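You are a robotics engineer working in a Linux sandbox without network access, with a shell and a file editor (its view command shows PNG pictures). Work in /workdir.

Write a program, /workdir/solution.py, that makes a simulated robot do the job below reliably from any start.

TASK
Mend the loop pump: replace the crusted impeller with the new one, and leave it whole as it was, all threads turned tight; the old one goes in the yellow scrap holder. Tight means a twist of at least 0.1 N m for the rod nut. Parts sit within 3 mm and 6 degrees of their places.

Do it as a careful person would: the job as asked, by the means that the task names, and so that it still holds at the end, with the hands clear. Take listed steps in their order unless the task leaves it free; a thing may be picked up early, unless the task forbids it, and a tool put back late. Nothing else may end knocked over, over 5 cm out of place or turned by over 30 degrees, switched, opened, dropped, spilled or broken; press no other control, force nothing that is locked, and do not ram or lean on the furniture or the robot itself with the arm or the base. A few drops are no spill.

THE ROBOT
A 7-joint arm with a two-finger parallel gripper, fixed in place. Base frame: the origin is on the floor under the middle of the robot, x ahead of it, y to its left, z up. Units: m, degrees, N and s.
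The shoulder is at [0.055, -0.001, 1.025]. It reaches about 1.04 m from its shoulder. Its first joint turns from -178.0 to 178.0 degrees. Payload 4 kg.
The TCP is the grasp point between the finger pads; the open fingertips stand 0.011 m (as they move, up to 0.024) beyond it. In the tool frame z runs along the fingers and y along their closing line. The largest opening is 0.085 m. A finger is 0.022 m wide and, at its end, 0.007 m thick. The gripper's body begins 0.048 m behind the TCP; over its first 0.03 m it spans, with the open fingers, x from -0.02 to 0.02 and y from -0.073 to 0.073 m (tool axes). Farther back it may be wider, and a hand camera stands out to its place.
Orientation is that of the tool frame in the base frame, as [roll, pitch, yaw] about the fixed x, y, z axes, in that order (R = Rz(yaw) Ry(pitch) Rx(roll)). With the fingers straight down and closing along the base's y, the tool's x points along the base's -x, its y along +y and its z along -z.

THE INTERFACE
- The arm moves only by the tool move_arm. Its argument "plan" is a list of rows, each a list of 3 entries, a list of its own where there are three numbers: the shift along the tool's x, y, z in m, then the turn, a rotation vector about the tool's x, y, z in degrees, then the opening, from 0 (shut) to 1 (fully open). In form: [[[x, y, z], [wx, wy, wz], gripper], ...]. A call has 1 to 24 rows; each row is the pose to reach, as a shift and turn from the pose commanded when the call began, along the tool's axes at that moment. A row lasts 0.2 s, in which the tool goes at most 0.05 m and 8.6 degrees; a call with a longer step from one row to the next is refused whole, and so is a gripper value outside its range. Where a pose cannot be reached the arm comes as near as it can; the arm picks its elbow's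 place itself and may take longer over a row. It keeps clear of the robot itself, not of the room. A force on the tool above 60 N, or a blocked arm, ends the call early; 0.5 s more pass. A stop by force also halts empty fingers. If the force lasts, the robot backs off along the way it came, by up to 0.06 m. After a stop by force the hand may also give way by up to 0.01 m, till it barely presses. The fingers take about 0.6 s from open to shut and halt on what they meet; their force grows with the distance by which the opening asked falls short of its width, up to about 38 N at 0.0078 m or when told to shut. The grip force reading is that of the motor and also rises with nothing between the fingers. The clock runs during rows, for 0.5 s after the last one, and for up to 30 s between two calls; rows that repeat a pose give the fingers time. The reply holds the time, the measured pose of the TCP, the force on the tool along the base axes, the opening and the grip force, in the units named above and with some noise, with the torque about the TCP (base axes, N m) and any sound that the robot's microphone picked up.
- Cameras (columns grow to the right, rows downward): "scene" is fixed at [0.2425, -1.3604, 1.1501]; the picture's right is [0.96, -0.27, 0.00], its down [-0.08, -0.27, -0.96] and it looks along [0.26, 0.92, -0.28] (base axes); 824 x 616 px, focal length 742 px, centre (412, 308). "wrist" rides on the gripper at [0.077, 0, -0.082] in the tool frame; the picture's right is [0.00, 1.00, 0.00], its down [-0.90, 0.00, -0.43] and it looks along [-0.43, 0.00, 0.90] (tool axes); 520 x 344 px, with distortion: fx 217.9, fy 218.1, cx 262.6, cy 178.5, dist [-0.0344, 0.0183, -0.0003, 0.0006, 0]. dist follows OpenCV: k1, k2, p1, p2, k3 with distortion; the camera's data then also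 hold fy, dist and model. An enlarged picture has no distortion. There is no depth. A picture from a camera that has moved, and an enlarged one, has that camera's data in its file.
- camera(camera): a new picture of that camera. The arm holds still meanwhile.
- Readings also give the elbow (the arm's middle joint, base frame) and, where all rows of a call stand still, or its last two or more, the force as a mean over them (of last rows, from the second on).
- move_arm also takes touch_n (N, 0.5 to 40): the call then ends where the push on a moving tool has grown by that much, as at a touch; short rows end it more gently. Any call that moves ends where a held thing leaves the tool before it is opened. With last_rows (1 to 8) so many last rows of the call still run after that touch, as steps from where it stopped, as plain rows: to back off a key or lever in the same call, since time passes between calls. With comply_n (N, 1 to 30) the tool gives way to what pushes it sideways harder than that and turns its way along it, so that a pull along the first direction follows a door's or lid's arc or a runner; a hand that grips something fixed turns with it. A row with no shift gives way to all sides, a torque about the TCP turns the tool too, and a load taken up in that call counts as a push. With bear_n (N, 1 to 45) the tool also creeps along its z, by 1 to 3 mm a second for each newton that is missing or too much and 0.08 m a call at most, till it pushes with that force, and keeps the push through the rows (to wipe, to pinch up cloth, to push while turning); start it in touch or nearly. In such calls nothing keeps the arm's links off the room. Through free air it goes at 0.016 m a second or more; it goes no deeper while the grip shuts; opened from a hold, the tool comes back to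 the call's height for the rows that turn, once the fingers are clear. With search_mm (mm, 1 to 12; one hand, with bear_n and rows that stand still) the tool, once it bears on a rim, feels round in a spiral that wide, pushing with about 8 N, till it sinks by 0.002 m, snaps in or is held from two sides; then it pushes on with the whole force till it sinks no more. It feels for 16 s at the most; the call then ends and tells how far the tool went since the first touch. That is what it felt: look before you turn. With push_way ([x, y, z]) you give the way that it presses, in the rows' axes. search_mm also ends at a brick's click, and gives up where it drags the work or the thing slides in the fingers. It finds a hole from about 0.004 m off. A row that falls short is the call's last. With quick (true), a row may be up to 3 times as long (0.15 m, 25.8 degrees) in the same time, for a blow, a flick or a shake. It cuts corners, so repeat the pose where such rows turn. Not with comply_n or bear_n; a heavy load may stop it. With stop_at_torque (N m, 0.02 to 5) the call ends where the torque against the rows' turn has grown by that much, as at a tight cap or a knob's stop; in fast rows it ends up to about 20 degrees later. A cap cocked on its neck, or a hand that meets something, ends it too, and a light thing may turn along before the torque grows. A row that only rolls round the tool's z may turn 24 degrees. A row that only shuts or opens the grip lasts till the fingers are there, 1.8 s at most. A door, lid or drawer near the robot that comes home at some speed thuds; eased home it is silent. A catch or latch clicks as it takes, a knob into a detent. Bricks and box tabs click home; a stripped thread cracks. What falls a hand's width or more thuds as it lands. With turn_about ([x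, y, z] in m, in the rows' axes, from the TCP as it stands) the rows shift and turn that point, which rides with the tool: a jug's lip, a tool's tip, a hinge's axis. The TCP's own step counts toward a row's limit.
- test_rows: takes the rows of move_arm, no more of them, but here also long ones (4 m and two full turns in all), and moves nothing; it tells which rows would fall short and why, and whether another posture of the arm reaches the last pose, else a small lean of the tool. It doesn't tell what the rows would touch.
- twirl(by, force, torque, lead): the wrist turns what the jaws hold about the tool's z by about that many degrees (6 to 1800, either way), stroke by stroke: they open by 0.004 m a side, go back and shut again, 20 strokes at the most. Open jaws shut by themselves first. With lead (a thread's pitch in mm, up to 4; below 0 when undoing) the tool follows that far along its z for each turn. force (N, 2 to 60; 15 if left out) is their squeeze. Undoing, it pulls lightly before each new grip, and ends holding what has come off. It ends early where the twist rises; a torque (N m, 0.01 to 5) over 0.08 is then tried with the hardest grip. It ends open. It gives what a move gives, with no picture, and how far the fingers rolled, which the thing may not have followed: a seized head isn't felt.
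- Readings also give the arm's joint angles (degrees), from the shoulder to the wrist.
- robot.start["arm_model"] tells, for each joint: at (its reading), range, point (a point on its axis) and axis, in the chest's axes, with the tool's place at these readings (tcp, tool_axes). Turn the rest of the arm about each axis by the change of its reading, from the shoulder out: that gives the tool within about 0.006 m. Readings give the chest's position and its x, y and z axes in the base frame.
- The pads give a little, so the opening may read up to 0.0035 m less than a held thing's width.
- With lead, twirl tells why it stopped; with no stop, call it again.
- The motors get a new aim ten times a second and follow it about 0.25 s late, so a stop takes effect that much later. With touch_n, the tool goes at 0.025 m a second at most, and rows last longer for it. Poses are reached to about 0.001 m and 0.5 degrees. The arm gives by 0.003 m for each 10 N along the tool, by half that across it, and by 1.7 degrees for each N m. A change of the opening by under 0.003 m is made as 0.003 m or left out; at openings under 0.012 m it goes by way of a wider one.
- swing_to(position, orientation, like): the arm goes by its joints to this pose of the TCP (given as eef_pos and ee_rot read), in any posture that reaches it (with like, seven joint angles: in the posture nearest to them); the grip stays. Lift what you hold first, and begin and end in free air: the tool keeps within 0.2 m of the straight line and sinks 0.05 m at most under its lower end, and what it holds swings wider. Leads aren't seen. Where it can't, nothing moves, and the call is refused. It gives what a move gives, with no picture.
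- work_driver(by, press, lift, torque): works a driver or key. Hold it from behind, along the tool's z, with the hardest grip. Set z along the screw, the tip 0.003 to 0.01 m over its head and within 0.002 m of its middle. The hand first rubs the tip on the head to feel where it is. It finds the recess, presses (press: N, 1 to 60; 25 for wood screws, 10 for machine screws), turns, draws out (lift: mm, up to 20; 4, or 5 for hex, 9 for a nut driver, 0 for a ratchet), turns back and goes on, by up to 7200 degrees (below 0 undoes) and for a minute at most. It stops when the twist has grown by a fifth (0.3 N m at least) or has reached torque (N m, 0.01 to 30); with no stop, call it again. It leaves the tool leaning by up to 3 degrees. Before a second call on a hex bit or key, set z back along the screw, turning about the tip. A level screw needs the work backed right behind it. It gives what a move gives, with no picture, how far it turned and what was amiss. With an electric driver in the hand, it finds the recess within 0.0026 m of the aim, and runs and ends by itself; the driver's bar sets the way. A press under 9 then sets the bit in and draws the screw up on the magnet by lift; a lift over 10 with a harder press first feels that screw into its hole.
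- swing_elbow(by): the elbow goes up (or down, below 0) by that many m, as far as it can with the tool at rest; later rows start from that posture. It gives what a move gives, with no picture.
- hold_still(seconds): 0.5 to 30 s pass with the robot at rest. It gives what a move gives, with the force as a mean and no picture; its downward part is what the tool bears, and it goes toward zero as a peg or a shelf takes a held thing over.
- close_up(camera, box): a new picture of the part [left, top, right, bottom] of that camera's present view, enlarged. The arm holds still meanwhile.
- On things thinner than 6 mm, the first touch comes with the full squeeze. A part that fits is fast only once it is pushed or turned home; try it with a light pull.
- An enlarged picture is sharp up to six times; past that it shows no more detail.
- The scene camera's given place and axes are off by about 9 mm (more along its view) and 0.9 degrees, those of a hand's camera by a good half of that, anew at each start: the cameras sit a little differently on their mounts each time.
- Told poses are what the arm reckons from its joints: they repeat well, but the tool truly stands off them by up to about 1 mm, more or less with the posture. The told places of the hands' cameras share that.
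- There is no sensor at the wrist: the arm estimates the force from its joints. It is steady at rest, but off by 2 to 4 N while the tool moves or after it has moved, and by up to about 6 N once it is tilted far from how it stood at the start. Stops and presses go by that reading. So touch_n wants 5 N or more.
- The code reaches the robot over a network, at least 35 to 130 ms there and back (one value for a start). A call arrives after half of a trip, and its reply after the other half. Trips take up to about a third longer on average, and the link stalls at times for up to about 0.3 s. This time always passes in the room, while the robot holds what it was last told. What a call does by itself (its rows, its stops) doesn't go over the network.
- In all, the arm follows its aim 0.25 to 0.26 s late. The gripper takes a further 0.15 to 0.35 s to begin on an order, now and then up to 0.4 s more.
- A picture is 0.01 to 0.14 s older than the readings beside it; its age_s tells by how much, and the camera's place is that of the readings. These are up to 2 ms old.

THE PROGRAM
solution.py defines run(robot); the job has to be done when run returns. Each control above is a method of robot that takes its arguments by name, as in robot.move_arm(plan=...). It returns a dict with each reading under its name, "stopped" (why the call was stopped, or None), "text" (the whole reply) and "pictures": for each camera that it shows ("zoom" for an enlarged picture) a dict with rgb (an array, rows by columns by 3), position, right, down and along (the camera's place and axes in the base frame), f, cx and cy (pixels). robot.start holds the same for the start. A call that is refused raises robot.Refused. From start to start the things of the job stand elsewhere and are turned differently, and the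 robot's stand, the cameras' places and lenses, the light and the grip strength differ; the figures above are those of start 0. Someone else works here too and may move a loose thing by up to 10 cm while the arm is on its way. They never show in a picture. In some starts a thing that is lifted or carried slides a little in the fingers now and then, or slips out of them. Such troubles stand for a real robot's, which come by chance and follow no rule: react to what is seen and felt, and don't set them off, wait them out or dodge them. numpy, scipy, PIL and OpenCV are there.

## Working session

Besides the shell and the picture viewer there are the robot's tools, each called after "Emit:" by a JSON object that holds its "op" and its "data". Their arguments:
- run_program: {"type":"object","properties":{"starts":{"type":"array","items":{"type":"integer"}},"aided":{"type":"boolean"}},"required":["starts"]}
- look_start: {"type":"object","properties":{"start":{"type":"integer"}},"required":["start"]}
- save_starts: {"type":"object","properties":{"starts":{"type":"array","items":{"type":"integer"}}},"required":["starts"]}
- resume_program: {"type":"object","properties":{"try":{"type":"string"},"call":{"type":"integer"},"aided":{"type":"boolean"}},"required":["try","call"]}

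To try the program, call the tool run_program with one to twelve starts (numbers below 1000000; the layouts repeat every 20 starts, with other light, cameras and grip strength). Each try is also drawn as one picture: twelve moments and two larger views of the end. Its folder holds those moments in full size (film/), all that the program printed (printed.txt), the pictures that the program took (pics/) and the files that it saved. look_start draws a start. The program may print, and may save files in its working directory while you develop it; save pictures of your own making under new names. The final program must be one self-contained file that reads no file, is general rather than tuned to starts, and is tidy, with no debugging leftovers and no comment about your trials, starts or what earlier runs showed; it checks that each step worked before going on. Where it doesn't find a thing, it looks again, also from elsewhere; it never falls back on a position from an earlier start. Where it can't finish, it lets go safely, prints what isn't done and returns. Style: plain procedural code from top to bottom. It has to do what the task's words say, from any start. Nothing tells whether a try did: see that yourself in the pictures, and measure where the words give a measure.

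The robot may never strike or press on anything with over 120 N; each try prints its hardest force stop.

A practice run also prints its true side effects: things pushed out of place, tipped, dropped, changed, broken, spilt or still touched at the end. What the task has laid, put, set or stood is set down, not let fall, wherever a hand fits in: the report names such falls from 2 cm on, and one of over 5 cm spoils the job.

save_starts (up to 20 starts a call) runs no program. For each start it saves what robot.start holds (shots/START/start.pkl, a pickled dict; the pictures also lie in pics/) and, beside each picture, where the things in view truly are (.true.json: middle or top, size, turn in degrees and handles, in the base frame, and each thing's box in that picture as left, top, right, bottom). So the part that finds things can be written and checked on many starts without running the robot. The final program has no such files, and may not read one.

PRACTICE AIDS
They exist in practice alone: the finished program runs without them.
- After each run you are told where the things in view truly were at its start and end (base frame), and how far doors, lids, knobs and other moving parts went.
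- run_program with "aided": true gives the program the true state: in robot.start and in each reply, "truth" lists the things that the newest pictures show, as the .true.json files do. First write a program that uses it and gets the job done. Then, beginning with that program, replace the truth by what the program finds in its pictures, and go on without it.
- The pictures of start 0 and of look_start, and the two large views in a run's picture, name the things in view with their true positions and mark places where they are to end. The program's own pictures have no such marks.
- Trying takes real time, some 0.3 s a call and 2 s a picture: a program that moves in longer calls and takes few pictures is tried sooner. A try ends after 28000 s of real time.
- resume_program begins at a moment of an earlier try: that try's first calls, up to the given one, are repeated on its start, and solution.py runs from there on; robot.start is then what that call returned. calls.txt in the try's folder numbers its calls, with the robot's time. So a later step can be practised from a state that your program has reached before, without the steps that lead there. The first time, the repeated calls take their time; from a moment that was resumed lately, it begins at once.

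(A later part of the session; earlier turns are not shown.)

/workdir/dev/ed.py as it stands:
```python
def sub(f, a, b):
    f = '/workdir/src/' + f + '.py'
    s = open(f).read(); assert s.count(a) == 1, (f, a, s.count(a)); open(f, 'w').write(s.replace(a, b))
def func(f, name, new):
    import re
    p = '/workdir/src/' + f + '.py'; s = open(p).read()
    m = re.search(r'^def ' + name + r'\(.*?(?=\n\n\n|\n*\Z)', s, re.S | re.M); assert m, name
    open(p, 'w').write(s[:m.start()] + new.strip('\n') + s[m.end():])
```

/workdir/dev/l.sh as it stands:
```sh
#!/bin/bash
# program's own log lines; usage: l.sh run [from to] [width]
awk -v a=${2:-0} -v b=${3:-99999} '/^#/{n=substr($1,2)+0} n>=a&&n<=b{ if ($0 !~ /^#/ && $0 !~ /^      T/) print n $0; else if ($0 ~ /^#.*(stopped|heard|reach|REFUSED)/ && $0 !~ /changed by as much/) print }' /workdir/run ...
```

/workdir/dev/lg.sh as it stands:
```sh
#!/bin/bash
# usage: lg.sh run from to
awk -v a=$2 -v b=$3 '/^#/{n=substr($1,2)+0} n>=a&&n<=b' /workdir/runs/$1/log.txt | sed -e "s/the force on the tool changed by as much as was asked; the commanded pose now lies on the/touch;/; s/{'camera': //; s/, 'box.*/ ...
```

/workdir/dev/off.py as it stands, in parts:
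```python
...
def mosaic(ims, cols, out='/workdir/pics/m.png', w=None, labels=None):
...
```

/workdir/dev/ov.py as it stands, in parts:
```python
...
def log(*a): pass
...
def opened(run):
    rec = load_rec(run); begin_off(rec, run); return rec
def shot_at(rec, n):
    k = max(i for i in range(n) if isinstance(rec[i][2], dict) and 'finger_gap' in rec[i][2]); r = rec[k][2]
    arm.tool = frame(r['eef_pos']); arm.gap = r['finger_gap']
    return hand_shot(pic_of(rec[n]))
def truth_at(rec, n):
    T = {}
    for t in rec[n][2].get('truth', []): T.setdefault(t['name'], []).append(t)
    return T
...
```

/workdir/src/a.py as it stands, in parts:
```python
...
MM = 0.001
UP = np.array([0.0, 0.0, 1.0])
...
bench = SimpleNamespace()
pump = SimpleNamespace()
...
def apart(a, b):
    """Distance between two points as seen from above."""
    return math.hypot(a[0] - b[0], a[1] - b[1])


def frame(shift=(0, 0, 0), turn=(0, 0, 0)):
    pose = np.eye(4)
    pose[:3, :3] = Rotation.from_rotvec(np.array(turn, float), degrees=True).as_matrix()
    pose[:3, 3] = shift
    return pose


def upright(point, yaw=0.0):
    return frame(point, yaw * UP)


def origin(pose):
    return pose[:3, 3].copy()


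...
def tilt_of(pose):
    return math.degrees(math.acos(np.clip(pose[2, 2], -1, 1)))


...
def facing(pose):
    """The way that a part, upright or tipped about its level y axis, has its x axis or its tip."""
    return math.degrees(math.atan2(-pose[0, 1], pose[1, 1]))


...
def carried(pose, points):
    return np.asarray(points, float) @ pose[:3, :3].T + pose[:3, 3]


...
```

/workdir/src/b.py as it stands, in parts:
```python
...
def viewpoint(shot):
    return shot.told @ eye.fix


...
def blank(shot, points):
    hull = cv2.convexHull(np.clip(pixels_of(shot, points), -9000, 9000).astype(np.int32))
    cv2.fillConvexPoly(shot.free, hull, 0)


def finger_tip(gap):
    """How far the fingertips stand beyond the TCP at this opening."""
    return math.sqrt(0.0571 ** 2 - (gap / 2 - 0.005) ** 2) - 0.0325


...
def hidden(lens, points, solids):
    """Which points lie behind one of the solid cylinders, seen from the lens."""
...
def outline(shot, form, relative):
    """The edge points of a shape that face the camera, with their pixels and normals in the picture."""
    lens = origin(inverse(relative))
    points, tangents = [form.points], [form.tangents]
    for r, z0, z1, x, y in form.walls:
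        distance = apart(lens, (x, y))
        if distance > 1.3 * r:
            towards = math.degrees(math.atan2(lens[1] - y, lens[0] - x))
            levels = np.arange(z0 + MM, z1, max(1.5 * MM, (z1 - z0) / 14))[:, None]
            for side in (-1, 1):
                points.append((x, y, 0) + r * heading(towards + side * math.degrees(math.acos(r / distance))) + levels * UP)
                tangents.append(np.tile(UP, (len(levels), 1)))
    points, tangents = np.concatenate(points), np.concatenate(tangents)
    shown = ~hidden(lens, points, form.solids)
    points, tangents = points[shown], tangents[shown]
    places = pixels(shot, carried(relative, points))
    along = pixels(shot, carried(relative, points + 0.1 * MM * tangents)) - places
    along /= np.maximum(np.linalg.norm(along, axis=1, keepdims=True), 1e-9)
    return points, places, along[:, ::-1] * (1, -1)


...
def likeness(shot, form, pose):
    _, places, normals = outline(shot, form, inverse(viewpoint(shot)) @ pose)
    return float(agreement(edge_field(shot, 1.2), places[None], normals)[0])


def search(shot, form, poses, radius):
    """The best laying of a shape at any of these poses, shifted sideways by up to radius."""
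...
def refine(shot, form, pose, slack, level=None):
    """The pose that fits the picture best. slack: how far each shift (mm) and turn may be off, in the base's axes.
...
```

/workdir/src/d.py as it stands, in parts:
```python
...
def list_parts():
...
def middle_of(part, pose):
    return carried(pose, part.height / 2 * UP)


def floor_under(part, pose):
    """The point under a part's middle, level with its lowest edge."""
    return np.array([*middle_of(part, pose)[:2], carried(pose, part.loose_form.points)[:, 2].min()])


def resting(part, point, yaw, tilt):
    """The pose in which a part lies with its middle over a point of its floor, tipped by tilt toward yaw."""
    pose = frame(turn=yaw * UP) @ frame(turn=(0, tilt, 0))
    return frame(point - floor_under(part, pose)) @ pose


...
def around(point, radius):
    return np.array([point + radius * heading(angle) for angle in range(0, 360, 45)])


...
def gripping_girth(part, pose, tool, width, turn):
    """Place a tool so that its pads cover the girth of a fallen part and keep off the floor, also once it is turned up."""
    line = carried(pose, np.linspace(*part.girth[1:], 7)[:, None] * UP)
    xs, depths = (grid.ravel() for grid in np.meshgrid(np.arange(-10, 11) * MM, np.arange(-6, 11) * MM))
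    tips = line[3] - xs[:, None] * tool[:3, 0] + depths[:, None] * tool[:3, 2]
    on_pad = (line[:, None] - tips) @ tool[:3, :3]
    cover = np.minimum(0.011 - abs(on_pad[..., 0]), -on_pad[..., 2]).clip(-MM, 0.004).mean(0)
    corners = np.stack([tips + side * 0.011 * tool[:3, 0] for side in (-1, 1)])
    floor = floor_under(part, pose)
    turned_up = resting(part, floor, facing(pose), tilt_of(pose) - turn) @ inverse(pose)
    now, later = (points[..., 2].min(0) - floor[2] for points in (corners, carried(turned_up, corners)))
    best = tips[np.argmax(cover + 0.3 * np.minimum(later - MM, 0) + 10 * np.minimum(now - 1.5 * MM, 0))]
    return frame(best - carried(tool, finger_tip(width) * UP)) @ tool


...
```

View /workdir/runs/019_start4/film.png

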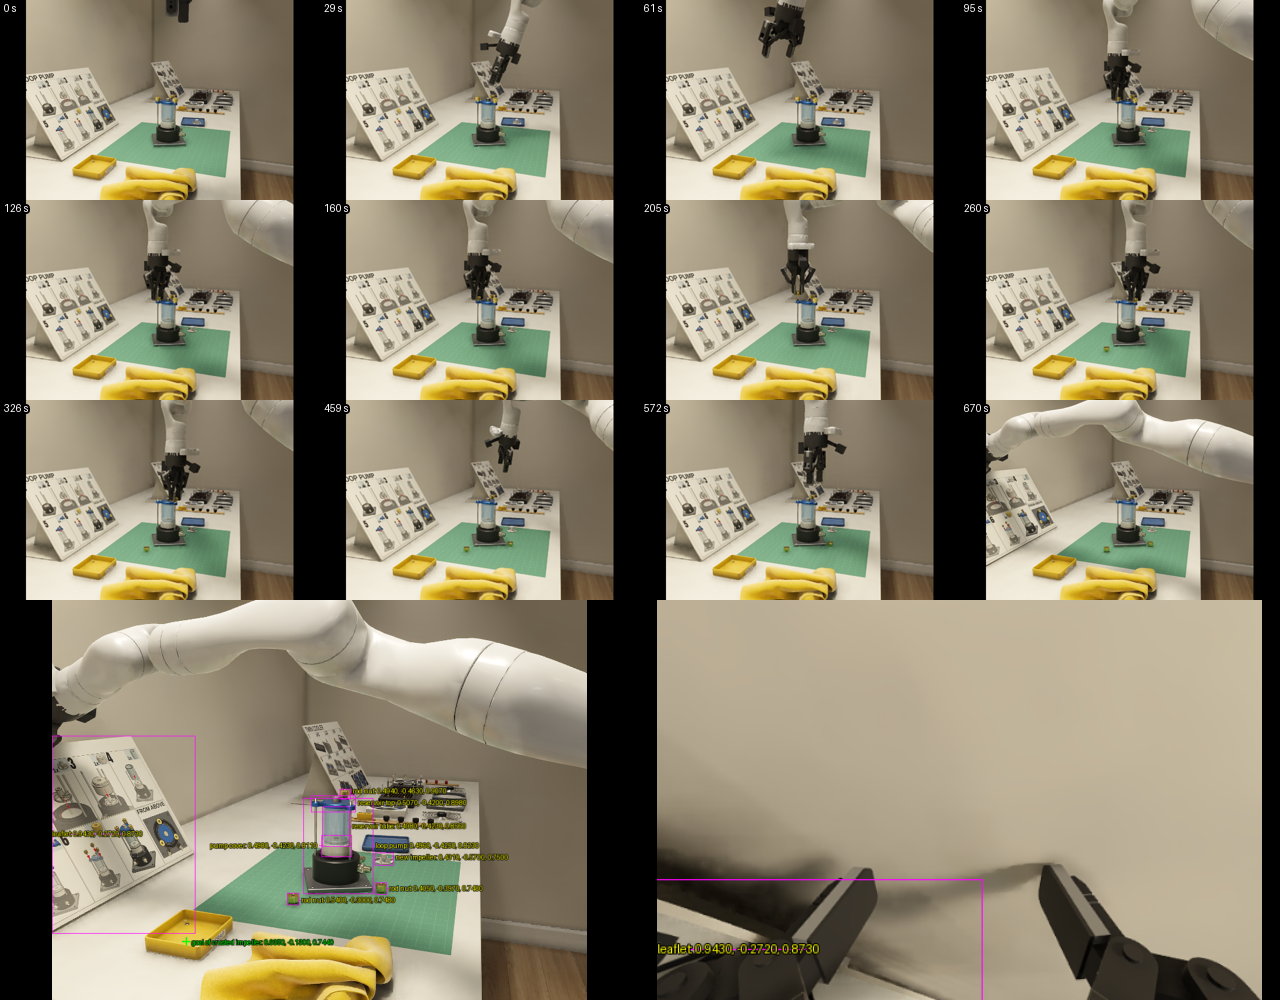

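```bash
cd /workdir; cat dev/ov.py dev/off.py; cat dev/ed.py; bash dev/l.sh 019_start4 285 400 | grep -v "tilt" | tail -12; tail -30 runs/019_start4/log.txt | grep '^#' | tail -4 | cut -c1-260
```

```text
import sys; sys.path.insert(0, '/workdir/dev')
from off import *
import time, re
def log(*a): pass
for _f in 'abcd': exec(open(f'/workdir/src/{_f}.py').read())
def show(p): return np.round(origin(p)*1e3, 2), round(yaw_of(p), 1), np.round(p[:2, 2]*57.3, 1)
np.set_printoptions(suppress=True)
def begin_off(rec, run=None):
    s = rec[0][2]
    tool = frame(s['eef_pos']); tool[:3,:3] = Rotation.from_euler('xyz', s['ee_rot'], degrees=True).as_matrix()
    picture = s['pictures']['wrist']
    eye.mount = inverse(tool) @ camera_frame(picture); eye.fix = np.eye(4)
    eye.f, eye.centre, eye.size = picture['f'], np.array([picture['cx'], picture['cy']]), np.array([520, 344])
    list_parts(); bench.z = 0.74; arm.held = None
    if run:
        line = [l for l in open(f'/workdir/runs/{run}/log.txt') if 'calibrated' in l][0]
        v = [float(x) for x in re.findall(r'-?\d+\.\d*', line)]
        eye.fix = frame(np.array(v[:3])*MM, v[5:8]); pump.pose = upright(np.array(v[8:11])*MM, v[11]); bench.z = pump.pose[2, 3]
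def opened(run):
    rec = load_rec(run); begin_off(rec, run); return rec
def shot_at(rec, n):
    k = max(i for i in range(n) if isinstance(rec[i][2], dict) and 'finger_gap' in rec[i][2]); r = rec[k][2]
    arm.tool = frame(r['eef_pos']); arm.gap = r['finger_gap']
    return hand_shot(pic_of(rec[n]))
def truth_at(rec, n):
    T = {}
    for t in rec[n][2].get('truth', []): T.setdefault(t['name'], []).append(t)
    return T
def overlay(s, items, k=2, crop=None):
    im = s.rgb.copy(); im[s.free == 0] = im[s.free == 0]*0.6 + np.array([60, 0, 60])
    im = cv2.resize(im, None, fx=k, fy=k, interpolation=cv2.INTER_CUBIC)
    for form, pose in items:
        for u in outline(s, form, inverse(viewpoint(s)) @ pose)[1]:
            if abs(u).max() < 3000: cv2.circle(im, tuple(np.round(((u + 0.5)*k - 0.5)*8).astype(int)), 7, (255, 0, 0), -1, cv2.LINE_AA, 3)
    if crop:
        c = ((pixels_of(s, carried(items[0][1], items[0][0].points)).mean(0))*k).astype(int)
        x = int(np.clip(c[0] - crop//2, 0, im.shape[1] - crop)); y = int(np.clip(c[1] - crop//2, 0, im.shape[0] - crop))
        im = im[y:y+crop, x:x+crop]
    return im
import pickle, cv2, numpy as np
def load_rec(run):
    out = []
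    with open(f'/workdir/runs/{run}/rec.pkl', 'rb') as f:
        while True:
            try: out.append(pickle.load(f))
            except EOFError: return out
def pic_of(item, name=None):
    ps = item[2]['pictures']
    p = ps[name] if name else list(ps.values())[0]
    return dict(p, rgb=cv2.imdecode(p['rgb'], 1))
def mosaic(ims, cols, out='/workdir/pics/m.png', w=None, labels=None):
    ims = [cv2.cvtColor(i, cv2.COLOR_GRAY2RGB) if i.ndim == 2 else i for i in ims]
    if w: ims = [cv2.resize(i, (w, int(i.shape[0]*w/i.shape[1])), interpolation=cv2.INTER_AREA if w < i.shape[1] else cv2.INTER_CUBIC) for i in ims]
    H = max(i.shape[0] for i in ims); W = max(i.shape[1] for i in ims)
    M = np.zeros((H*((len(ims)+cols-1)//cols), W*cols, 3), np.uint8)
    for k, i in enumerate(ims):
        y, x = H*(k//cols), W*(k%cols)
        M[y:y+i.shape[0], x:x+i.shape[1]] = np.clip(i, 0, 255)
        if labels: cv2.putText(M, str(labels[k]), (x+3, y+13), 0, 0.42, (255,0,255), 1)
    cv2.imwrite(out, M[..., ::-1])
if __name__ == '__main__':
    import sys
    rec = load_rec(sys.argv[1]); ns = [int(a) for a in sys.argv[4:]]
    mosaic([pic_of(rec[n])['rgb'] for n in ns], int(sys.argv[2]), w=int(sys.argv[3]), labels=ns)
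def sub(f, a, b):
    f = '/workdir/src/' + f + '.py'
    s = open(f).read(); assert s.count(a) == 1, (f, a, s.count(a)); open(f, 'w').write(s.replace(a, b))
def func(f, name, new):
    import re
    p = '/workdir/src/' + f + '.py'; s = open(p).read()
    m = re.search(r'^def ' + name + r'\(.*?(?=\n\n\n|\n*\Z)', s, re.S | re.M); assert m, name
    open(p, 'w').write(s[:m.start()] + new.strip('\n') + s[m.end():])
357 File "solution.py", line 1055, in seek_part
357 found = examine(part, np.append(patch.middle[:2], bench.z))
357 File "solution.py", line 1033, in examine
357 travel(post.tool, FULL_GAP)
357 ~~~~~~^^^^^^^^^^^^^^^^^^^^^
357 File "solution.py", line 1499, in travel
357 return _travel(goal, gap, descend)
357 File "solution.py", line 551, in travel
357 raise Stuck('the arm was held up on its way')
357<run_path>.Stuck: the arm was held up on its way
357
357cpu 37.8588
```

```bash
cd /workdir; bash dev/lg.sh 019_start4 345 360 170 | grep -v "tilt [0-9]* \[" | head -14; python3 dev/off.py 019_start4 3 420 189 215 226 222 218 248
```

```text
#345 t646.1 0.3731 -0.6744 0.9904 | -164.1 -6.2 -137.0 F 0.1 -2.0 -1.3 Mz -0.06 g 0.0847 0.0 j7 -71.7  
#346 t647.4 0.3504 -0.7113 0.9915 | -161.0 -1.7 -152.0 F -1.5 -0.8 -1.8 Mz 0.06 g 0.0847 0.0 j7 -83.4  
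#347 hold_ t648.5 0.3505 -0.7112 0.9915 | -161.0 -1.8 -152.4 F -1.3 -0.9 -2.0 Mz 0.01 g 0.0847 0.0 j7 -83.9 {'seconds': 0.5} 
#348 close_up 'wrist'
#349 t653.2 0.4779 -0.6472 0.9901 | 161.6 -6.7 13.1 F -0.6 -0.6 -1.8 Mz -0.11 g 0.0847 0.0 j7 64.3  
#350 t654.4 0.4908 -0.6403 0.9912 | 160.7 -1.9 28.3 F -1.0 -0.6 -0.1 Mz -0.06 g 0.0847 0.1 j7 79.1  
#351 hold_ t655.5 0.4911 -0.6403 0.9909 | 160.7 -1.9 28.2 F -0.7 -0.4 -0.3 Mz -0.04 g 0.0847 0.1 j7 79.0 {'seconds': 0.5} 
#352 close_up 'wrist'
  seek [ 0.422 -0.676  0.748] (array([ 418.97, -654.17,  760.16]), -179.5, 180.0) 0.05
#353 t661.9 0.9025 -0.426 0.9912 | -131.7 -23.3 -95.8 F -1.7 -1.0 -1.9 Mz 0.13 g 0.0847 0.1 j7 -58.8  
#354 t663.4 0.9835 -0.3838 0.9922 | -111.2 -4.0 -111.0 F -2.3 1.9 1.0 Mz -0.22 g 0.0851 0.2 j7 -84.9  
#355 hold_ t664.5 0.9838 -0.3839 0.9918 | -111.2 -4.1 -110.9 F -2.0 1.3 1.2 Mz -0.18 g 0.0851 0.2 j7 -84.8 {'seconds': 0.5} 
#356 close_up 'wrist'
#357 t669.8 1.028 -0.2568 1.0488 | 110.2 -20.5 67.5 F -4.0 1.1 1.4 Mz -0.16 g 0.086 0.1 j7 47.4  ['stopped in row 20: the arm was blocked (hand on something outside); the
```

View /workdir/pics/m.png

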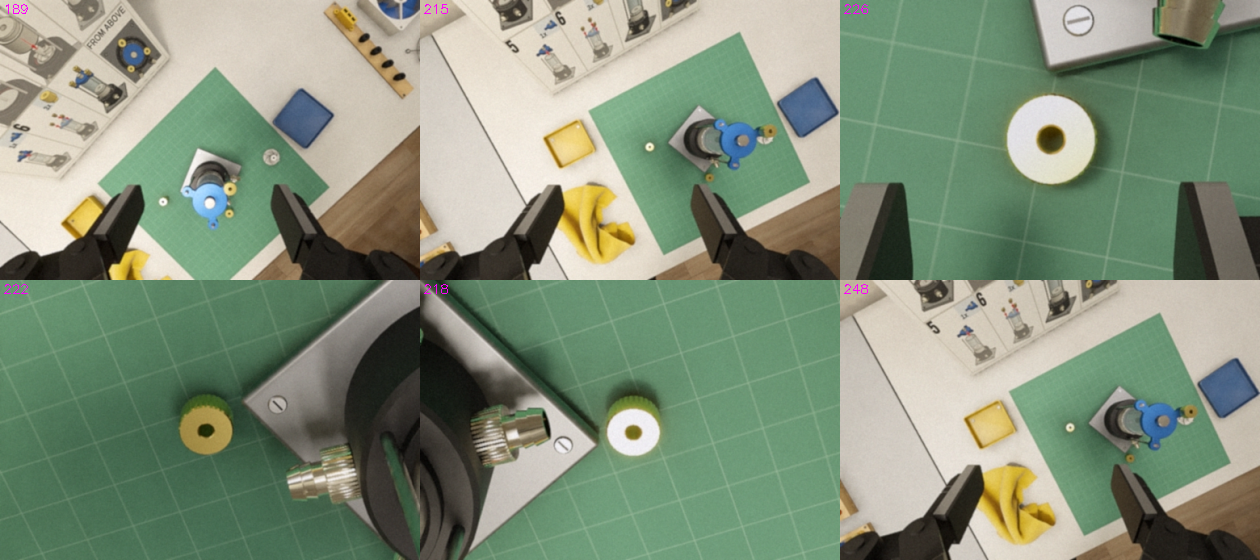

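```bash
cd /workdir; bash dev/l.sh 019_start2 692 760 150 | head -30; bash dev/l.sh 019_start6 471 640 150 | grep -v "tilt" | head -40;  grep "T crusted" runs/019_start6/log.txt | tail -12
```

```text
#692 move_ t1201.7 0.3589 -0.6062 0.9059 | 179.9 -20.5 -63.7 F -0.1 1.2 -1.3 Mz -0.04 g 0.0264 0.0 j7 26.9 ['heard: thud']
692 DROPPED new impeller [0.359 -0.606 0.906]
692 AGAIN True
694STEP install ['new impeller']
705 tilt 0 [0.27 0.24] [-0.12 -0.04 0.05]
705 tilt 90 [0.13 0.39] [-0.24 -0.29 -0.36]
705 tilt 138 [0.84 0.73] [0.56 0.52 0.44]
705 tilt 180 [0.45 0.29] [0.31 0.21 0.09]
705 seek [0.302 -0.588 0.75 ] ([305.7 , -588.66, 759.25]), -109.6, 138.0) 0.56
711 part new impeller 138 turn 0 way -110 [0. -10.] 0.2 0.04 ([303.65, -580.97, 759.25]), -116.6, 138.0) 0.33
719 tilt 0 [0.32 0.21] [-0.1 -0.02 0.07]
719 tilt 90 [0.12 0.41] [-0.3 -0.42 -0.53]
719 tilt 138 [0.78 0.69] [0.52 0.48 0.4 ]
719 tilt 180 [0.49 0.24] [0.28 0.18 0.07]
725 part new impeller 138 turn 0 way -109 [0. -10.] 0.9 0.04 ([303.55, -580.81, 759.25]), -116.5, 138.0) 0.32
736 tilt 0 [0.28 0.24] [-0.11 -0.03 0.05]
736 tilt 90 [0.19 0.39] [-0.27 -0.32 -0.39]
736 tilt 138 [0.84 0.71] [0.55 0.52 0.44]
736 tilt 180 [0.47 0.27] [0.29 0.2 0.08]
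736 seek [0.302 -0.588 0.75 ] ([306.08, -588.56, 759.25]), -108.7, 138.0) 0.55
742 part new impeller 138 turn 0 way -109 [0. -10.] 0.7 0.04 ([303.55, -580.84, 759.25]), -124.9, 138.0) 0.34
750 tilt 0 [0.33 0.21] [-0.06 0.02 0.11]
750 tilt 90 [0.15 0.35] [-0.29 -0.34 -0.41]
750 tilt 138 [0.77 0.72] [0.52 0.48 0.41]
750 tilt 180 [0.5 0.25] [0.31 0.21 0.09]
756 part new impeller 138 turn 0 way -108 [-0. -10.] 1.9 0.04 ([303.69, -580.32, 759.25]), -122.9, 138.0) 0.31
#471 move_ t840.1 0.5025 -0.2411 0.9535 | 179.8 -0.1 -106.6 F -1.8 -0.9 -2.3 Mz -0.26 g 0.0261 0.0 j7 -62.2 ['heard: thud']
471 DROPPED crusted impeller [0.502 -0.241 0.954]
471 AGAIN True
473STEP remove ['crusted impeller']
484 seek [0.358 -0.412 0.75 ] ([371.39, -409.13, 768.15]), 65.4, 90.0) 0.25
491 seek [0.486 -0.28 0.75 ] ([489.56, -292.23, 760.15]), 73.8, 90.0) -0.51
498 seek [0.487 -0.436 0.75 ] ([479.01, -425.85, 764.15]), -106.6, 180.0) -0.12
509 seek [0.388 -0.267 0.75 ] ([384.02, -268.73, 759.63]), 112.5, 138.0) 0.51
515 part crusted impeller 138 turn 0 way 113 [-0. -10.] -10.7 0.04 ([390.43, -258.93, 759.63]), 108.0, 138.0) 0.26
526 seek [0.487 -0.282 0.75 ] ([499.2 , -292.01, 760.15]), -93.2, 90.0) 0.0
534 seek [0.361 -0.41 0.75 ] ([370.53, -408.48, 768.15]), 65.8, 90.0) 0.33
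541 seek [0.487 -0.436 0.75 ] ([478.6 , -425.36, 764.15]), 112.5, 180.0) -0.12
552 seek [0.385 -0.269 0.75 ] ([383.87, -269.31, 759.63]), -143.4, 138.0) 0.77
558 part crusted impeller 138 turn 0 way 37 [-0. -20.] 4.0 0.04 ([383.85, -269.05, 759.63]), -138.6, 138.0) 0.47
567 down True 138 0.2 way -99 [0. -20.]
581 part crusted impeller 138 turn 0 way 63 [0. 0.] 25.4 0.04 ([598.65, -265.41, 759.63]), -102.1, 138.0) 0.15
592 seek [0.593 -0.271 0.75 ] ([593.16, -271.51, 759.63]), -123.1, 138.0) 0.39
599 seek [0.488 -0.281 0.75 ] ([494.24, -282.08, 760.15]), -117.0, 180.0) -0.01
607 seek [0.355 -0.411 0.75 ] ([369.94, -405.75, 768.15]), -108.4, 90.0) 0.11
618 seek [0.527 -0.674 0.75 ] ([522.92, -662. , 759.63]), -121.0, 138.0) 0.1
626 seek [0.476 -0.251 0.75 ] ([471.13, -283.98, 768.15]), 44.9, 90.0) -0.13
637 seek [0.482 -0.437 0.75 ] ([493.09, -429.82, 759.63]), 154.4, 138.0) 0.07
      T crusted impeller [0.382, -0.348, 0.805] yaw -16.0 tilt 0 [0.795, 0.815]
      T crusted impeller [0.389, -0.264, 0.752] yaw 159.0 tilt 139 [0.726, 0.778]
      T crusted impeller [0.598, -0.269, 0.752] yaw 17.0 tilt 138 [0.727, 0.777]
      T crusted impeller [0.618, -0.263, 0.75] yaw 136.0 tilt 0 [0.74, 0.76]
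      T crusted impeller [0.633, -0.133, 0.754] yaw 5.0 tilt 0 [0.744, 0.764]
```

```bash
cd /workdir; cat > dev/t20.py <<'E'
from ov import *
import re
ims=[];labs=[]
for run, ns, poses in (('019_start2', (701, 705, 711), None), ('019_start6', (505,509,515, 548,552,558, 581, 588,592), None)):
    rec = opened(run)
    for n in ns:
        s = shot_at(rec, n)
        T = truth_at(rec, n)
        t = T.get('new impeller' if run.endswith('2') else 'crusted impeller', [None])[0]
        print(n, t and (t['centre'], t['yaw'], t['tilt']))
        ims.append(s.rgb); labs.append(n)
mosaic(ims, 3, w=400, labels=labs)
E
cd dev; python3 t20.py
```

```text
701 ([0.311, -0.59, 0.752], -134.0, 138)
705 ([0.311, -0.59, 0.752], -134.0, 138)
711 ([0.311, -0.59, 0.752], -134.0, 138)
505 ([0.389, -0.264, 0.752], 159.0, 139)
509 ([0.389, -0.264, 0.752], 159.0, 139)
515 ([0.389, -0.264, 0.752], 159.0, 139)
548 ([0.389, -0.264, 0.752], 159.0, 139)
552 ([0.389, -0.264, 0.752], 159.0, 139)
558 ([0.389, -0.264, 0.752], 159.0, 139)
581 ([0.598, -0.269, 0.752], 17.0, 138)
588 ([0.598, -0.269, 0.752], 17.0, 138)
592 ([0.598, -0.269, 0.752], 17.0, 138)
```

View /workdir/pics/m.png

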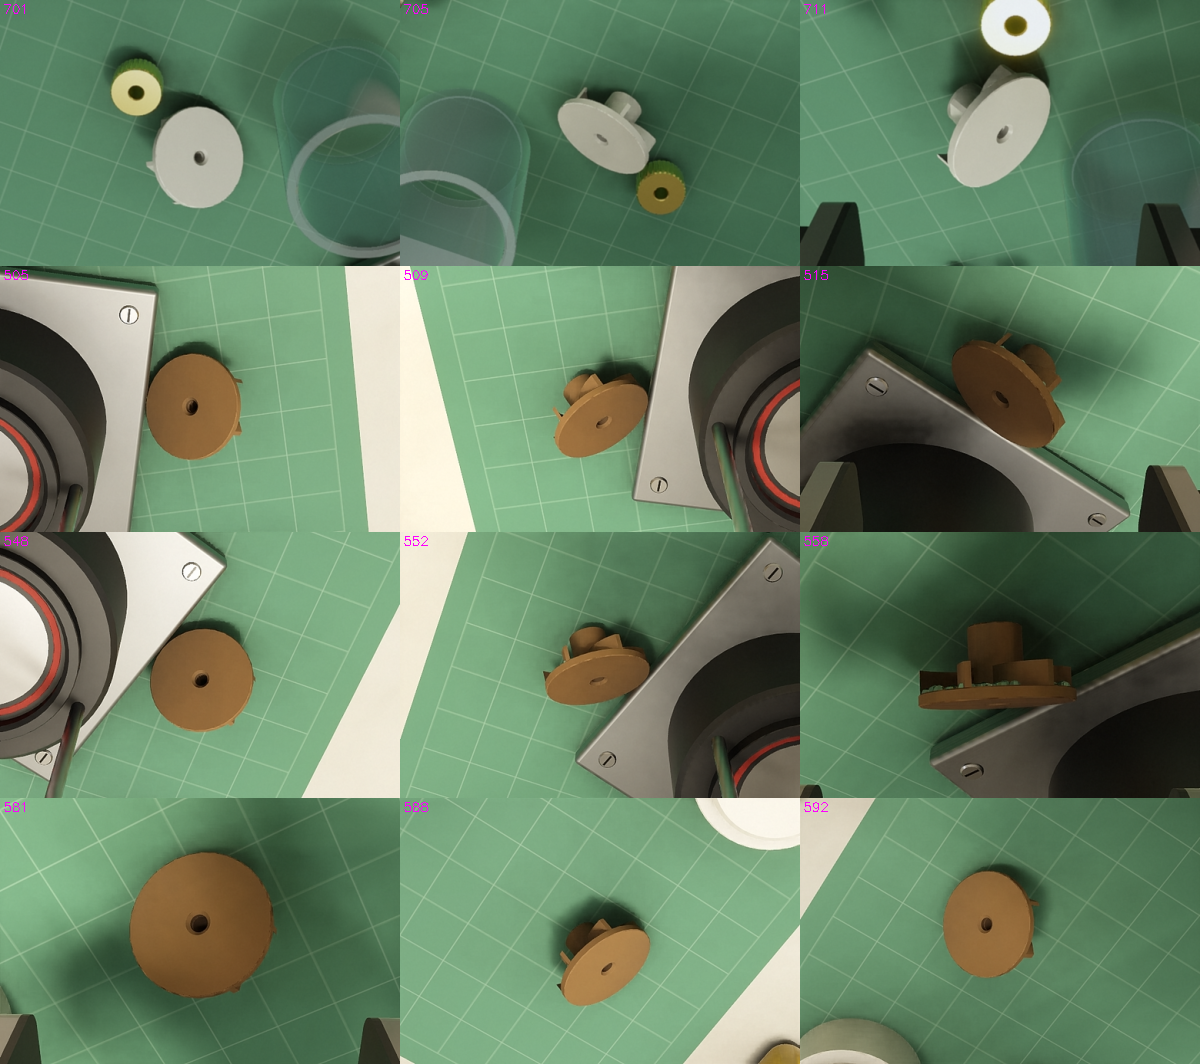

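```bash
cd /workdir; bash dev/l.sh 019_start11 656 800 150 | grep -v "tilt" | tail -22 | head -12; bash dev/lg.sh 019_start11 680 705 120 | grep -v "tilt [0-9]* \[" | tail -16; grep -h "T reservoir tube" runs/019_start1/log.txt runs/019_start9/log.txt | head; grep -h "calibrated" runs/019_start1/log.txt runs/019_start9/log.txt | cut -c1-200; grep -A12 "ON PUMP" runs/019_start1/log.txt | grep close_up | head -2;  grep -A12 "ON PUMP" runs/019_start9/log.txt | grep close_up | head -2
```

```text
656 AGAIN False
658STEP remove ['crusted impeller']
669 seek [0.54 -0.258 0.75 ] ([538.6 , -265.52, 739.77]), 69.3, 0.0) -0.48
677 seek [0.497 -0.604 0.75 ] ([481.54, -599.41, 759.25]), -101.2, 138.0) 0.22
684 seek [0.613 0.149 0.75 ] ([612.74, 139.5 , 759.77]), 173.9, 90.0) 0.54
689 part crusted impeller 90 turn 0 way -96 [-0. -0.] 29.2 0.02 ([612.17, 139.17, 759.77]), 173.8, 90.0) 0.67
692 AGAIN False
694STEP remove ['crusted impeller']
707 part crusted impeller 90 turn 0 way -98 [0. 0.] 22.0 0.02 ([621.01, 138.61, 759.77]), 174.0, 90.0) 0.58
710 AGAIN False
712Traceback (most recent call last):
712 File "solution.py", line 1567, in run
#692 t1204.2 0.6143 0.1336 0.7888 | -179.4 0.2 -96.1 F 1.0 -0.1 10.2 Mz -0.35 g 0.0096 45.3 j7 -78.6  
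  AGAIN False
#693 t1205.9 0.6141 0.1337 0.7888 | -179.4 0.2 -96.1 F -0.8 0.8 -1.7 Mz -0.25 g 0.0317 0.0 j7 -78.6  
#694 t1208.7 0.612 0.1338 0.9417 | -179.9 0.0 -96.2 F -1.1 -1.8 -2.2 Mz -0.16 g 0.0317 0.0 j7 -85.4  
STEP remove ['crusted impeller']
#695 t1209.4 0.6119 0.1338 0.9507 | -179.8 0.0 -96.1 F 0.2 -0.1 -1.1 Mz -0.3 g 0.0317 0.1 j7 -85.8  
#696 t1211.0 0.5804 0.0648 0.9917 | 179.9 -0.1 -105.8 F 1.3 0.2 -1.9 Mz -0.13 g 0.0851 0.1 j7 -88.0  
#697 hold_ t1212.1 0.5805 0.0649 0.9917 | 179.9 -0.2 -105.8 F 1.3 0.2 -1.9 Mz -0.13 g 0.0851 0.2 j7 -88.0 {'seconds': 0.
#698 close_up 'wrist'
#699 t1216.7 0.6204 0.2022 0.9931 | -179.8 0.0 58.3 F -0.6 -1.0 -1.1 Mz -0.14 g 0.0851 0.0 j7 45.7  
#700 t1217.8 0.6237 0.2152 0.9927 | -179.8 0.0 74.6 F -1.2 -0.6 -0.7 Mz -0.16 g 0.0851 0.0 j7 59.2  
#701 hold_ t1218.8 0.6236 0.2155 0.9929 | -179.8 -0.1 74.5 F -1.2 -0.7 -0.8 Mz -0.15 g 0.0851 0.1 j7 59.2 {'seconds': 0.
#702 close_up 'wrist'
#703 t1224.7 0.6187 0.1344 0.9508 | -179.9 0.0 -89.5 F -1.6 -0.1 -1.2 Mz -0.04 g 0.0416 0.0 j7 -80.7  
#704 t1225.4 0.6175 0.1307 0.9493 | -179.9 0.0 -97.7 F 0.7 0.4 -1.8 Mz -0.17 g 0.0416 0.1 j7 -87.8  
#705 t1226.5 0.6176 0.1306 0.8354 | -180.0 0.0 -97.7 F -0.4 -0.1 0.1 Mz -0.28 g 0.0416 0.0 j7 -83.0  
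      T reservoir tube [0.42, -0.364, 0.856] yaw -98.0 tilt 0 [0.821, 0.891]
      T reservoir tube [0.42, -0.363, 0.856] yaw -98.0 tilt 0 [0.821, 0.891]
      T reservoir tube [0.392, -0.393, 0.849] yaw -177.0 tilt 32 [0.799, 0.9]
      T reservoir tube [0.392, -0.392, 0.849] yaw -176.0 tilt 32 [0.799, 0.9]
      T reservoir tube [0.393, -0.393, 0.849] yaw -176.0 tilt 32 [0.799, 0.9]
      T reservoir tube [0.393, -0.393, 0.849] yaw -175.0 tilt 32 [0.799, 0.9]
      T reservoir tube [0.518, -0.45, 0.856] yaw -61.0 tilt 0 [0.821, 0.891]
      T reservoir tube [0.517, -0.45, 0.856] yaw -61.0 tilt 0 [0.821, 0.891]
      T reservoir tube [0.555, -0.436, 0.85] yaw -82.0 tilt 32 [0.802, 0.898]
      T reservoir tube [0.555, -0.438, 0.85] yaw -98.0 tilt 30 [0.801, 0.9]
  calibrated (array([-1.  ,  0.66,  0.98]), 0.1, 0.5) [0.04 0.52 0.09] (array([ 420.86, -363.09,  739.36]), -7.5, 0.0)
  calibrated (array([3.06, 1.19, 0.59]), -0.1, 0.4) [-0.28  0.29 -0.13] (array([ 516.95, -449.84,  739.75]), 29.3, 0.0)
#469 close_up {'camera': 'wrist', 'box': [140, 91, 384, 252]}
#539 close_up {'camera': 'wrist', 'box': [141, 91, 384, 252]}
#372 close_up {'camera': 'wrist', 'box': [131, 86, 381, 252]}
#453 close_up {'camera': 'wrist', 'box': [131, 86, 380, 251]}
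```

```bash
cd /workdir/dev; cat > t21.py <<'E'
from ov import *
ims=[];labs=[]
for run, ns in (('019_start1', (469,)), ('019_start9', (372,)), ('019_start11', (684,689,698,707))):
    rec = opened(run)
    for n in ns:
        ims.append(shot_at(rec, n).rgb); labs.append(n)
mosaic(ims, 3, w=420, labels=labs)
E
python3 t21.py
```

```text
(no output)
```

View /workdir/pics/m.png

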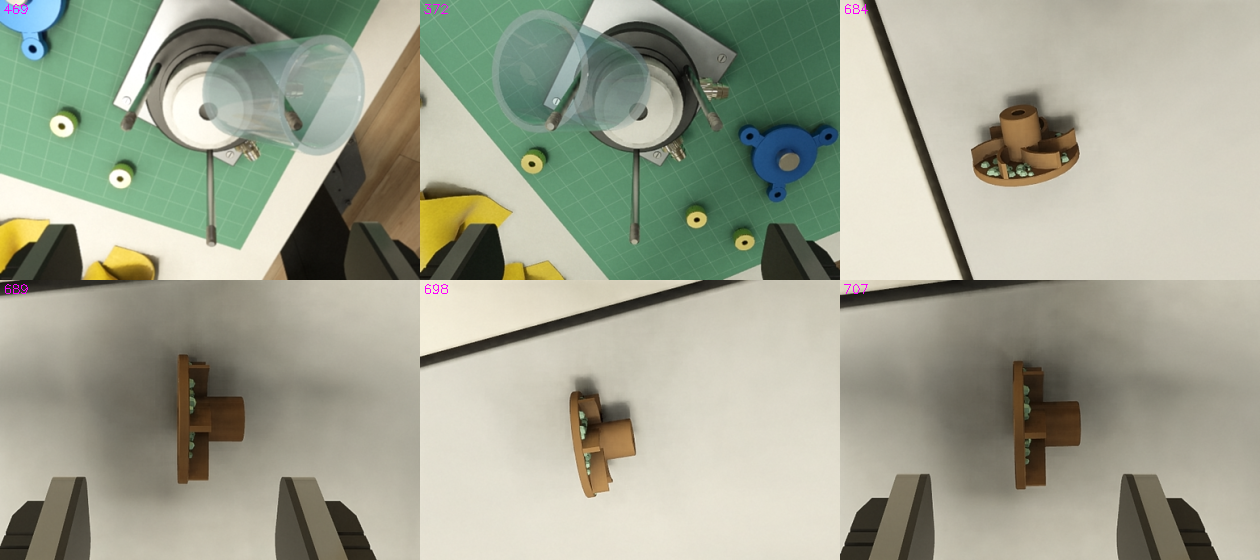

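```bash
cd /workdir; cp -r src src_v19; cd dev; cat > p.py <<'E'
from ed import *
sub('b', '''    shown = ~hidden(lens, points, form.solids)
''', '''    end_on = abs((tangents * (lens - points)).sum(1)) > 0.92 * np.linalg.norm(lens - points, axis=1)
    shown = ~hidden(lens, points, form.solids) & ~end_on
''')
sub('d', '''    return frame(best - carried(tool, finger_tip(width) * UP)) @ tool
''', '''    best += tool[:3, 1] * (tool[:3, 1] @ (middle_of(part, pose) - best))
    return frame(best - carried(tool, finger_tip(width) * UP)) @ tool
''')
E
python3 p.py; cat d18.py | head -40; cat t13.py | head -30
```

```text
from ov import *
import glob, os
def cases():
    for d in sorted(glob.glob('/workdir/runs/018_*')):
        run = os.path.basename(d); cur = None; looks = {}; out = []
        for l in open(d + '/log.txt'):
            w = l.split()
            if l.startswith('LOOK ref'): looks[int(w[2])] = int(w[3])
            elif l.startswith('DROP'):
                cur = dict(run=run, name=' '.join(w[1:3]), ref=looks, looks=[], near=[], far=None, at=[float(v) for v in re.findall(r'-?\d+\.\d*', l)])
            elif l.startswith('LOOK') and cur: cur['looks'].append(int(w[-1]))
            elif l.startswith('LIES'):
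                v = [float(x) for x in re.findall(r'-?\d+\.?\d*', l)]
                cur.update(centre=np.array(v[:3]), yaw=v[3], tilt=v[4]); out.append(cur)
            elif l.startswith('FAR'): cur['far'] = int(w[-1])
            elif l.startswith('NEAR'): cur['near'].append(int(w[-1]))
        yield run, out
if __name__ == '__main__':
    ims, labs = [], []
    for run, cs in cases():
        rec = load_rec(run)
        for c in cs:
            if c['tilt'] > 20 and c['near'] and c['centre'][2] > 0.7 and (c['name'] != 'rod nut' or c['tilt'] != 90 or run[-1] == '1') and (c['name'] != 'reservoir tube' or run[-1] in '4'):
                im = pic_of(rec[c['near'][0]])['rgb']; ims.append(im[:, 87:433]); labs.append(f"{run[9:]} {c['name'][:9]} {c['tilt']} #{c['near'][0]}")
    mosaic(ims, 5, w=300, labels=labs)
from d18 import *
import ov
L = []
ov.log = lambda *a: L.append(a)
ims, labs = [], []
for run, cs in cases():
    rec = opened(run)
    lines = [l for l in open(f'/workdir/runs/{run}/log.txt') if l.startswith('  pump (')]
    v = [float(x) for x in re.findall(r'-?\d+\.\d*', lines[min(2, len(lines)-1)])]; pump.pose = upright(np.array(v[:3])*MM, v[3])
    order = [pump.new, *pump.nuts, pump.top, pump.tube, pump.cover, pump.old]
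    for part, c in zip(order, cs):
        part.on_pump = False; part.pose = upright((5, 5, 0))
        if c['centre'][2] < 0.7: continue
        ranks = []
        for k, n in enumerate(c['looks']):
            ps = changes(shot_at(rec, c['ref'][k]), shot_at(rec, n), part)
            d = [apart(p.middle, c['centre']) for p in ps]
            i = int(np.argmin(d)) if d else -1
            ranks.append(f'{i}/{len(ps)}:{d[i]*1e3:.0f}' if d and d[i] < 0.05 else f'-/{len(ps)}')
        res = []
        for n, rad in [(c['far'], 0.02)] + [(n, 0.015) for n in c['near']]:
            if n is None: continue
            s = shot_at(rec, n); L.clear()
            pose, score = fit_fallen(s, part, np.array([*(c['centre'][:2] + (0.005, -0.004)), bench.z]), rad)
            ok = abs(tilt_of(pose) - c['tilt']) < 12 and apart(middle_of(part, pose), c['centre']) < 0.006 + 0.008*part.keyed
            sc = sorted(L[0][1])[::-1]
            res.append(f"{'' if ok else 'BAD%d ' % tilt_of(pose)}{sc[0]:.2f}/{sc[1]:.2f}")
            if not ok: ims.append(overlay(s, [(part.loose_form, pose)], 1, 300)); labs.append(f"{run[9:]} #{n} {c['tilt']}")
            if ok or part.pose[0, 3] > 4: part.pose = pose
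        print(run[9:], part.name[-6:], int(c['tilt']), *ranks, '|', *res)
```

```bash
cd /workdir/dev; cat > p.py <<'E'
from ed import *
func('d', 'fit_resting', '''
def fit_resting(shot, part, point, radius, tilt, yaw=None):
    """Pose and likeness of a part that lies near a point with this tilt, toward about that yaw or any."""
    form, step = part.loose_form if part.fallen else part.form, 0.3 / max(2 * part.radius, part.height)
    period = 360 if tilt % 180 else 120 * part.keyed
    yaws = [facing(part.pose)] if not period else yaw + step * np.arange(-2, 3) if yaw is not None \\
        else facing(part.pose) + np.arange(-period / 2, period / 2, step)
    pose = search(shot, form, [resting(part, point, angle, tilt) for angle in yaws], radius)
    pose = refine(shot, form, pose, np.array([3, 3, 0, 0, 0, step * (period > 0)]))
    return pose, likeness(shot, form, pose)


def fit_in_both(shots, part, point):
    """The pose in which a part would lie near a point, and how well two pictures bear that out."""
    fits = []
    for tilt, (lead, other) in itertools.product(part.tilts if part.fallen else (0,), (shots, shots[::-1])):
        pose, score = fit_resting(lead, part, np.append(point[:2], bench.z), 0.02 + 0.3 * part.radius, tilt)
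        ray = origin(viewpoint(lead)) - middle_of(part, pose)
        for floor in (0, 0.004, 0.008):
            lifted = frame(ray * floor / ray[2]) @ pose
            second, check = fit_resting(other, part, floor_under(part, lifted), 0.002, tilt, facing(lifted))
            fits.append((lifted, (score + check) / 2 - 15 * apart(middle_of(part, lifted), middle_of(part, second)) - 5 * floor))
    return max(fits, key=lambda fit: fit[1])
''')
E
python3 p.py; cat > d19.py <<'E'
from ov import *
import glob, os
NAMES = dict(new='new impeller', crusted='crusted impeller', rod='rod nut', pump='pump cover')
def exams(prefix='019'):
    for d in sorted(glob.glob(f'/workdir/runs/{prefix}_*')):
        run = os.path.basename(d); ups = []; name = None; out = []; T = {}; pp = None
        for l in open(d + '/log.txt'):
            w = l.split()
            if not w: continue
            if l[0] == '#' and w[1] == 'close_up': ups.append(int(w[0][1:]))
            elif w[0] == 'STEP' and "['" in l: name = l.split("'")[1]
            elif l.startswith('  pump ('): v = [float(x) for x in re.findall(r'-?\d+\.\d*', l)]; pp = v[:4]
            elif w[0] == 'seek' and w[1] != 'pump':
                v = [float(x) for x in re.findall(r'-?\d+\.\d*', l)]
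                out.append(dict(name=name, point=np.array(v[:3]), ups=ups[-2:], old=v[-1], oldtilt=v[-2], pump=pp))
        yield run, out
def part_named(name): return [p for p in pump.parts if p.name == name][0]
def setup(rec, c):
    """loose parts placed by the truth of the last few pictures"""
    if c['pump']: pump.pose = upright(np.array(c['pump'][:3])*MM, c['pump'][3])
    part = part_named(c['name']); part.fallen = part.lost = True; part.on_pump = False; part.pose = upright((0.5, 0, 0.74))
    return part
E
cat > t22.py <<'E'
from d19 import *
import sys
for run, cs in list(exams())[int(sys.argv[1])::2]:
    rec = opened(run); seen = []; neg = []
    for c in cs:
        key = (c['name'], tuple((c['point'][:2]*50).round()))
        list_parts(); part = setup(rec, c)
        T = truth_at(rec, c['ups'][1])
        near = [t for t in T.get(c['name'], []) if apart(t['centre'], c['point']) < 0.028 and t['centre'][2] < 0.79]
        if seen.count(key) >= (2 if near else 1): continue
        seen.append(key)
        shots = [shot_at(rec, n) for n in c['ups']]
        for s in shots:
            blank(s, np.concatenate([around(carried(pump.pose, z * UP), 0.048) for z in (0.03, 0.176)]))
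        t0 = time.time(); pose, score = fit_in_both(shots, part, c['point']); dt = time.time() - t0
        if near:
            t = near[0]
            print(run[9:], c['ups'][1], c['name'][:9], 'T', t['tilt'], '->', round(tilt_of(pose)), 'err', round(apart(middle_of(part, pose), t['centre'])*1e3), 'floor', round((floor_under(part, pose)[2]-bench.z)*1e3), 'face', round(facing(pose)), f"{score:.2f} (old {c['old']}) {dt:.0f}s", flush=True)
        else: neg.append(f"{c['name'][-3:]}{score:.2f}")
    print(run[9:], 'neg', *neg, flush=True)
E
(OMP_NUM_THREADS=1 python3 t22.py 0 > o0.txt 2>&1 &) ; OMP_NUM_THREADS=1 python3 t22.py 1 > o1.txt 2>&1; sleep 20; cat o0.txt o1.txt
```

```text
1 67 new impel T 0 -> 0 err 2 floor 4 face 0 0.82 (old 0.81) 3s
1 283 rod nut T 0 -> 0 err 2 floor 0 face 0 0.68 (old 0.67) 2s
1 306 rod nut T 180 -> 180 err 2 floor 0 face 0 0.61 (old 0.6) 2s
1 neg ube0.21 ube0.18 ube0.16 ube0.26 ube0.17 ube0.12 ube0.25 ube0.39 ube0.18 ube0.18 ube0.19 ube0.37 ube0.29 ube0.15 ube0.28 ube0.31
11 68 new impel T 0 -> 0 err 0 floor 4 face 0 0.84 (old 0.82) 3s
11 229 rod nut T 0 -> 0 err 1 floor 0 face 0 0.69 (old 0.68) 3s
11 432 reservoir T 0 -> 0 err 1 floor 0 face 0 0.61 (old 0.6) 3s
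11 504 crusted i T 90 -> 90 err 0 floor 0 face 174 0.73 (old 0.19) 3s
11 568 crusted i T 90 -> 90 err 1 floor 0 face 171 0.64 (old -0.11) 3s
11 619 crusted i T 90 -> 90 err 0 floor 0 face 174 0.72 (old 0.19) 3s
11 neg ube0.24 ube0.22 ube0.20 ube0.10 ube0.15 ube0.27 ube0.18 ler0.25 ler0.37 ler0.38 ler0.33 ler0.21 ler0.25 ler0.33
4 222 rod nut T 0 -> 0 err 1 floor 0 face 0 0.60 (old 0.59) 3s
4 255 rod nut T 0 -> 0 err 1 floor 0 face 0 0.60 (old 0.59) 3s
4 285 rod nut T 0 -> 0 err 1 floor 0 face 0 0.68 (old 0.15) 2s
4 neg nut0.30 nut0.14 nut0.26 nut0.26
8 77 new impel T 0 -> 0 err 2 floor 4 face 0 0.80 (old 0.78) 3s
8 294 rod nut T 90 -> 90 err 1 floor 0 face -93 0.64 (old 0.58) 2s
8 neg
10 72 new impel T 0 -> 0 err 1 floor 4 face 0 0.81 (old 0.79) 3s
10 169 rod nut T 0 -> 0 err 1 floor 0 face 0 0.65 (old 0.64) 2s
10 372 rod nut T 0 -> 0 err 1 floor 0 face 0 0.75 (old -0.09) 3s
10 551 rod nut T 0 -> 0 err 2 floor 0 face 0 0.63 (old 0.06) 3s
10 neg nut0.13 nut0.19 nut0.24 nut0.19 nut0.26
2 283 reservoir T 5 -> 0 err 9 floor 0 face 44 0.69 (old 0.67) 5s
2 306 reservoir T 5 -> 0 err 9 floor 0 face 45 0.67 (old 0.65) 5s
2 456 reservoir T 0 -> 0 err 1 floor 0 face 0 0.56 (old 0.55) 2s
2 666 crusted i T 0 -> 0 err 0 floor 0 face 0 0.77 (old 0.77) 3s
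2 705 new impel T 138 -> 138 err 1 floor 0 face -27 0.82 (old 0.56) 3s
2 736 new impel T 138 -> 138 err 1 floor 0 face -26 0.81 (old 0.55) 3s
2 neg ube0.25 ube0.17 ube0.34 ube0.29 ube0.12 ube0.23 ube0.18 ube0.30 ver0.30 ver0.17 ver0.48 ver0.13 ver0.34 ver0.21 ler0.41 ler0.35 ler0.16 ler0.26 ler0.20
6 68 new impel T 0 -> 0 err 1 floor 4 face 0 0.84 (old 0.83) 3s
6 411 reservoir T 0 -> 0 err 1 floor 0 face 0 0.61 (old 0.6) 2s
6 509 crusted i T 139 -> 138 err 1 floor 0 face 42 0.79 (old 0.51) 3s
6 552 crusted i T 139 -> 138 err 1 floor 0 face 41 0.79 (old 0.77) 3s
6 592 crusted i T 138 -> 138 err 10 floor 0 face 149 0.48 (old 0.39) 3s
6 660 crusted i T 138 -> 138 err 1 floor 0 face -90 0.79 (old 0.79) 3s
6 742 pump cove T 0 -> 0 err 1 floor 0 face 0 0.85 (old 0.85) 3s
6 784 reservoir T 90 -> 90 err 1 floor 0 face 166 0.64 (old 0.6) 2s
6 906 rod nut T 90 -> 90 err 0 floor 0 face -38 0.69 (old 0.48) 3s
6 936 rod nut T 0 -> 0 err 1 floor 0 face 0 0.69 (old 0.1) 2s
6 1080 rod nut T 90 -> 90 err 1 floor 0 face 126 0.71 (old 0.61) 3s
6 1230 rod nut T 0 -> 0 err 1 floor 0 face 0 0.69 (old 0.68) 3s
6 neg ube0.18 ube0.32 ube0.35 ube0.10 ube0.25 ube0.10 ler0.57 ler0.31 ler0.28 ler0.53 ler0.32 ler0.36 ler0.27 nut0.27 nut0.42 nut0.25 nut0.15 nut0.17
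9 neg ube0.07 ube0.30 ube0.24 ube0.27 ube0.17 ube0.12 ube0.17 ube0.28
```

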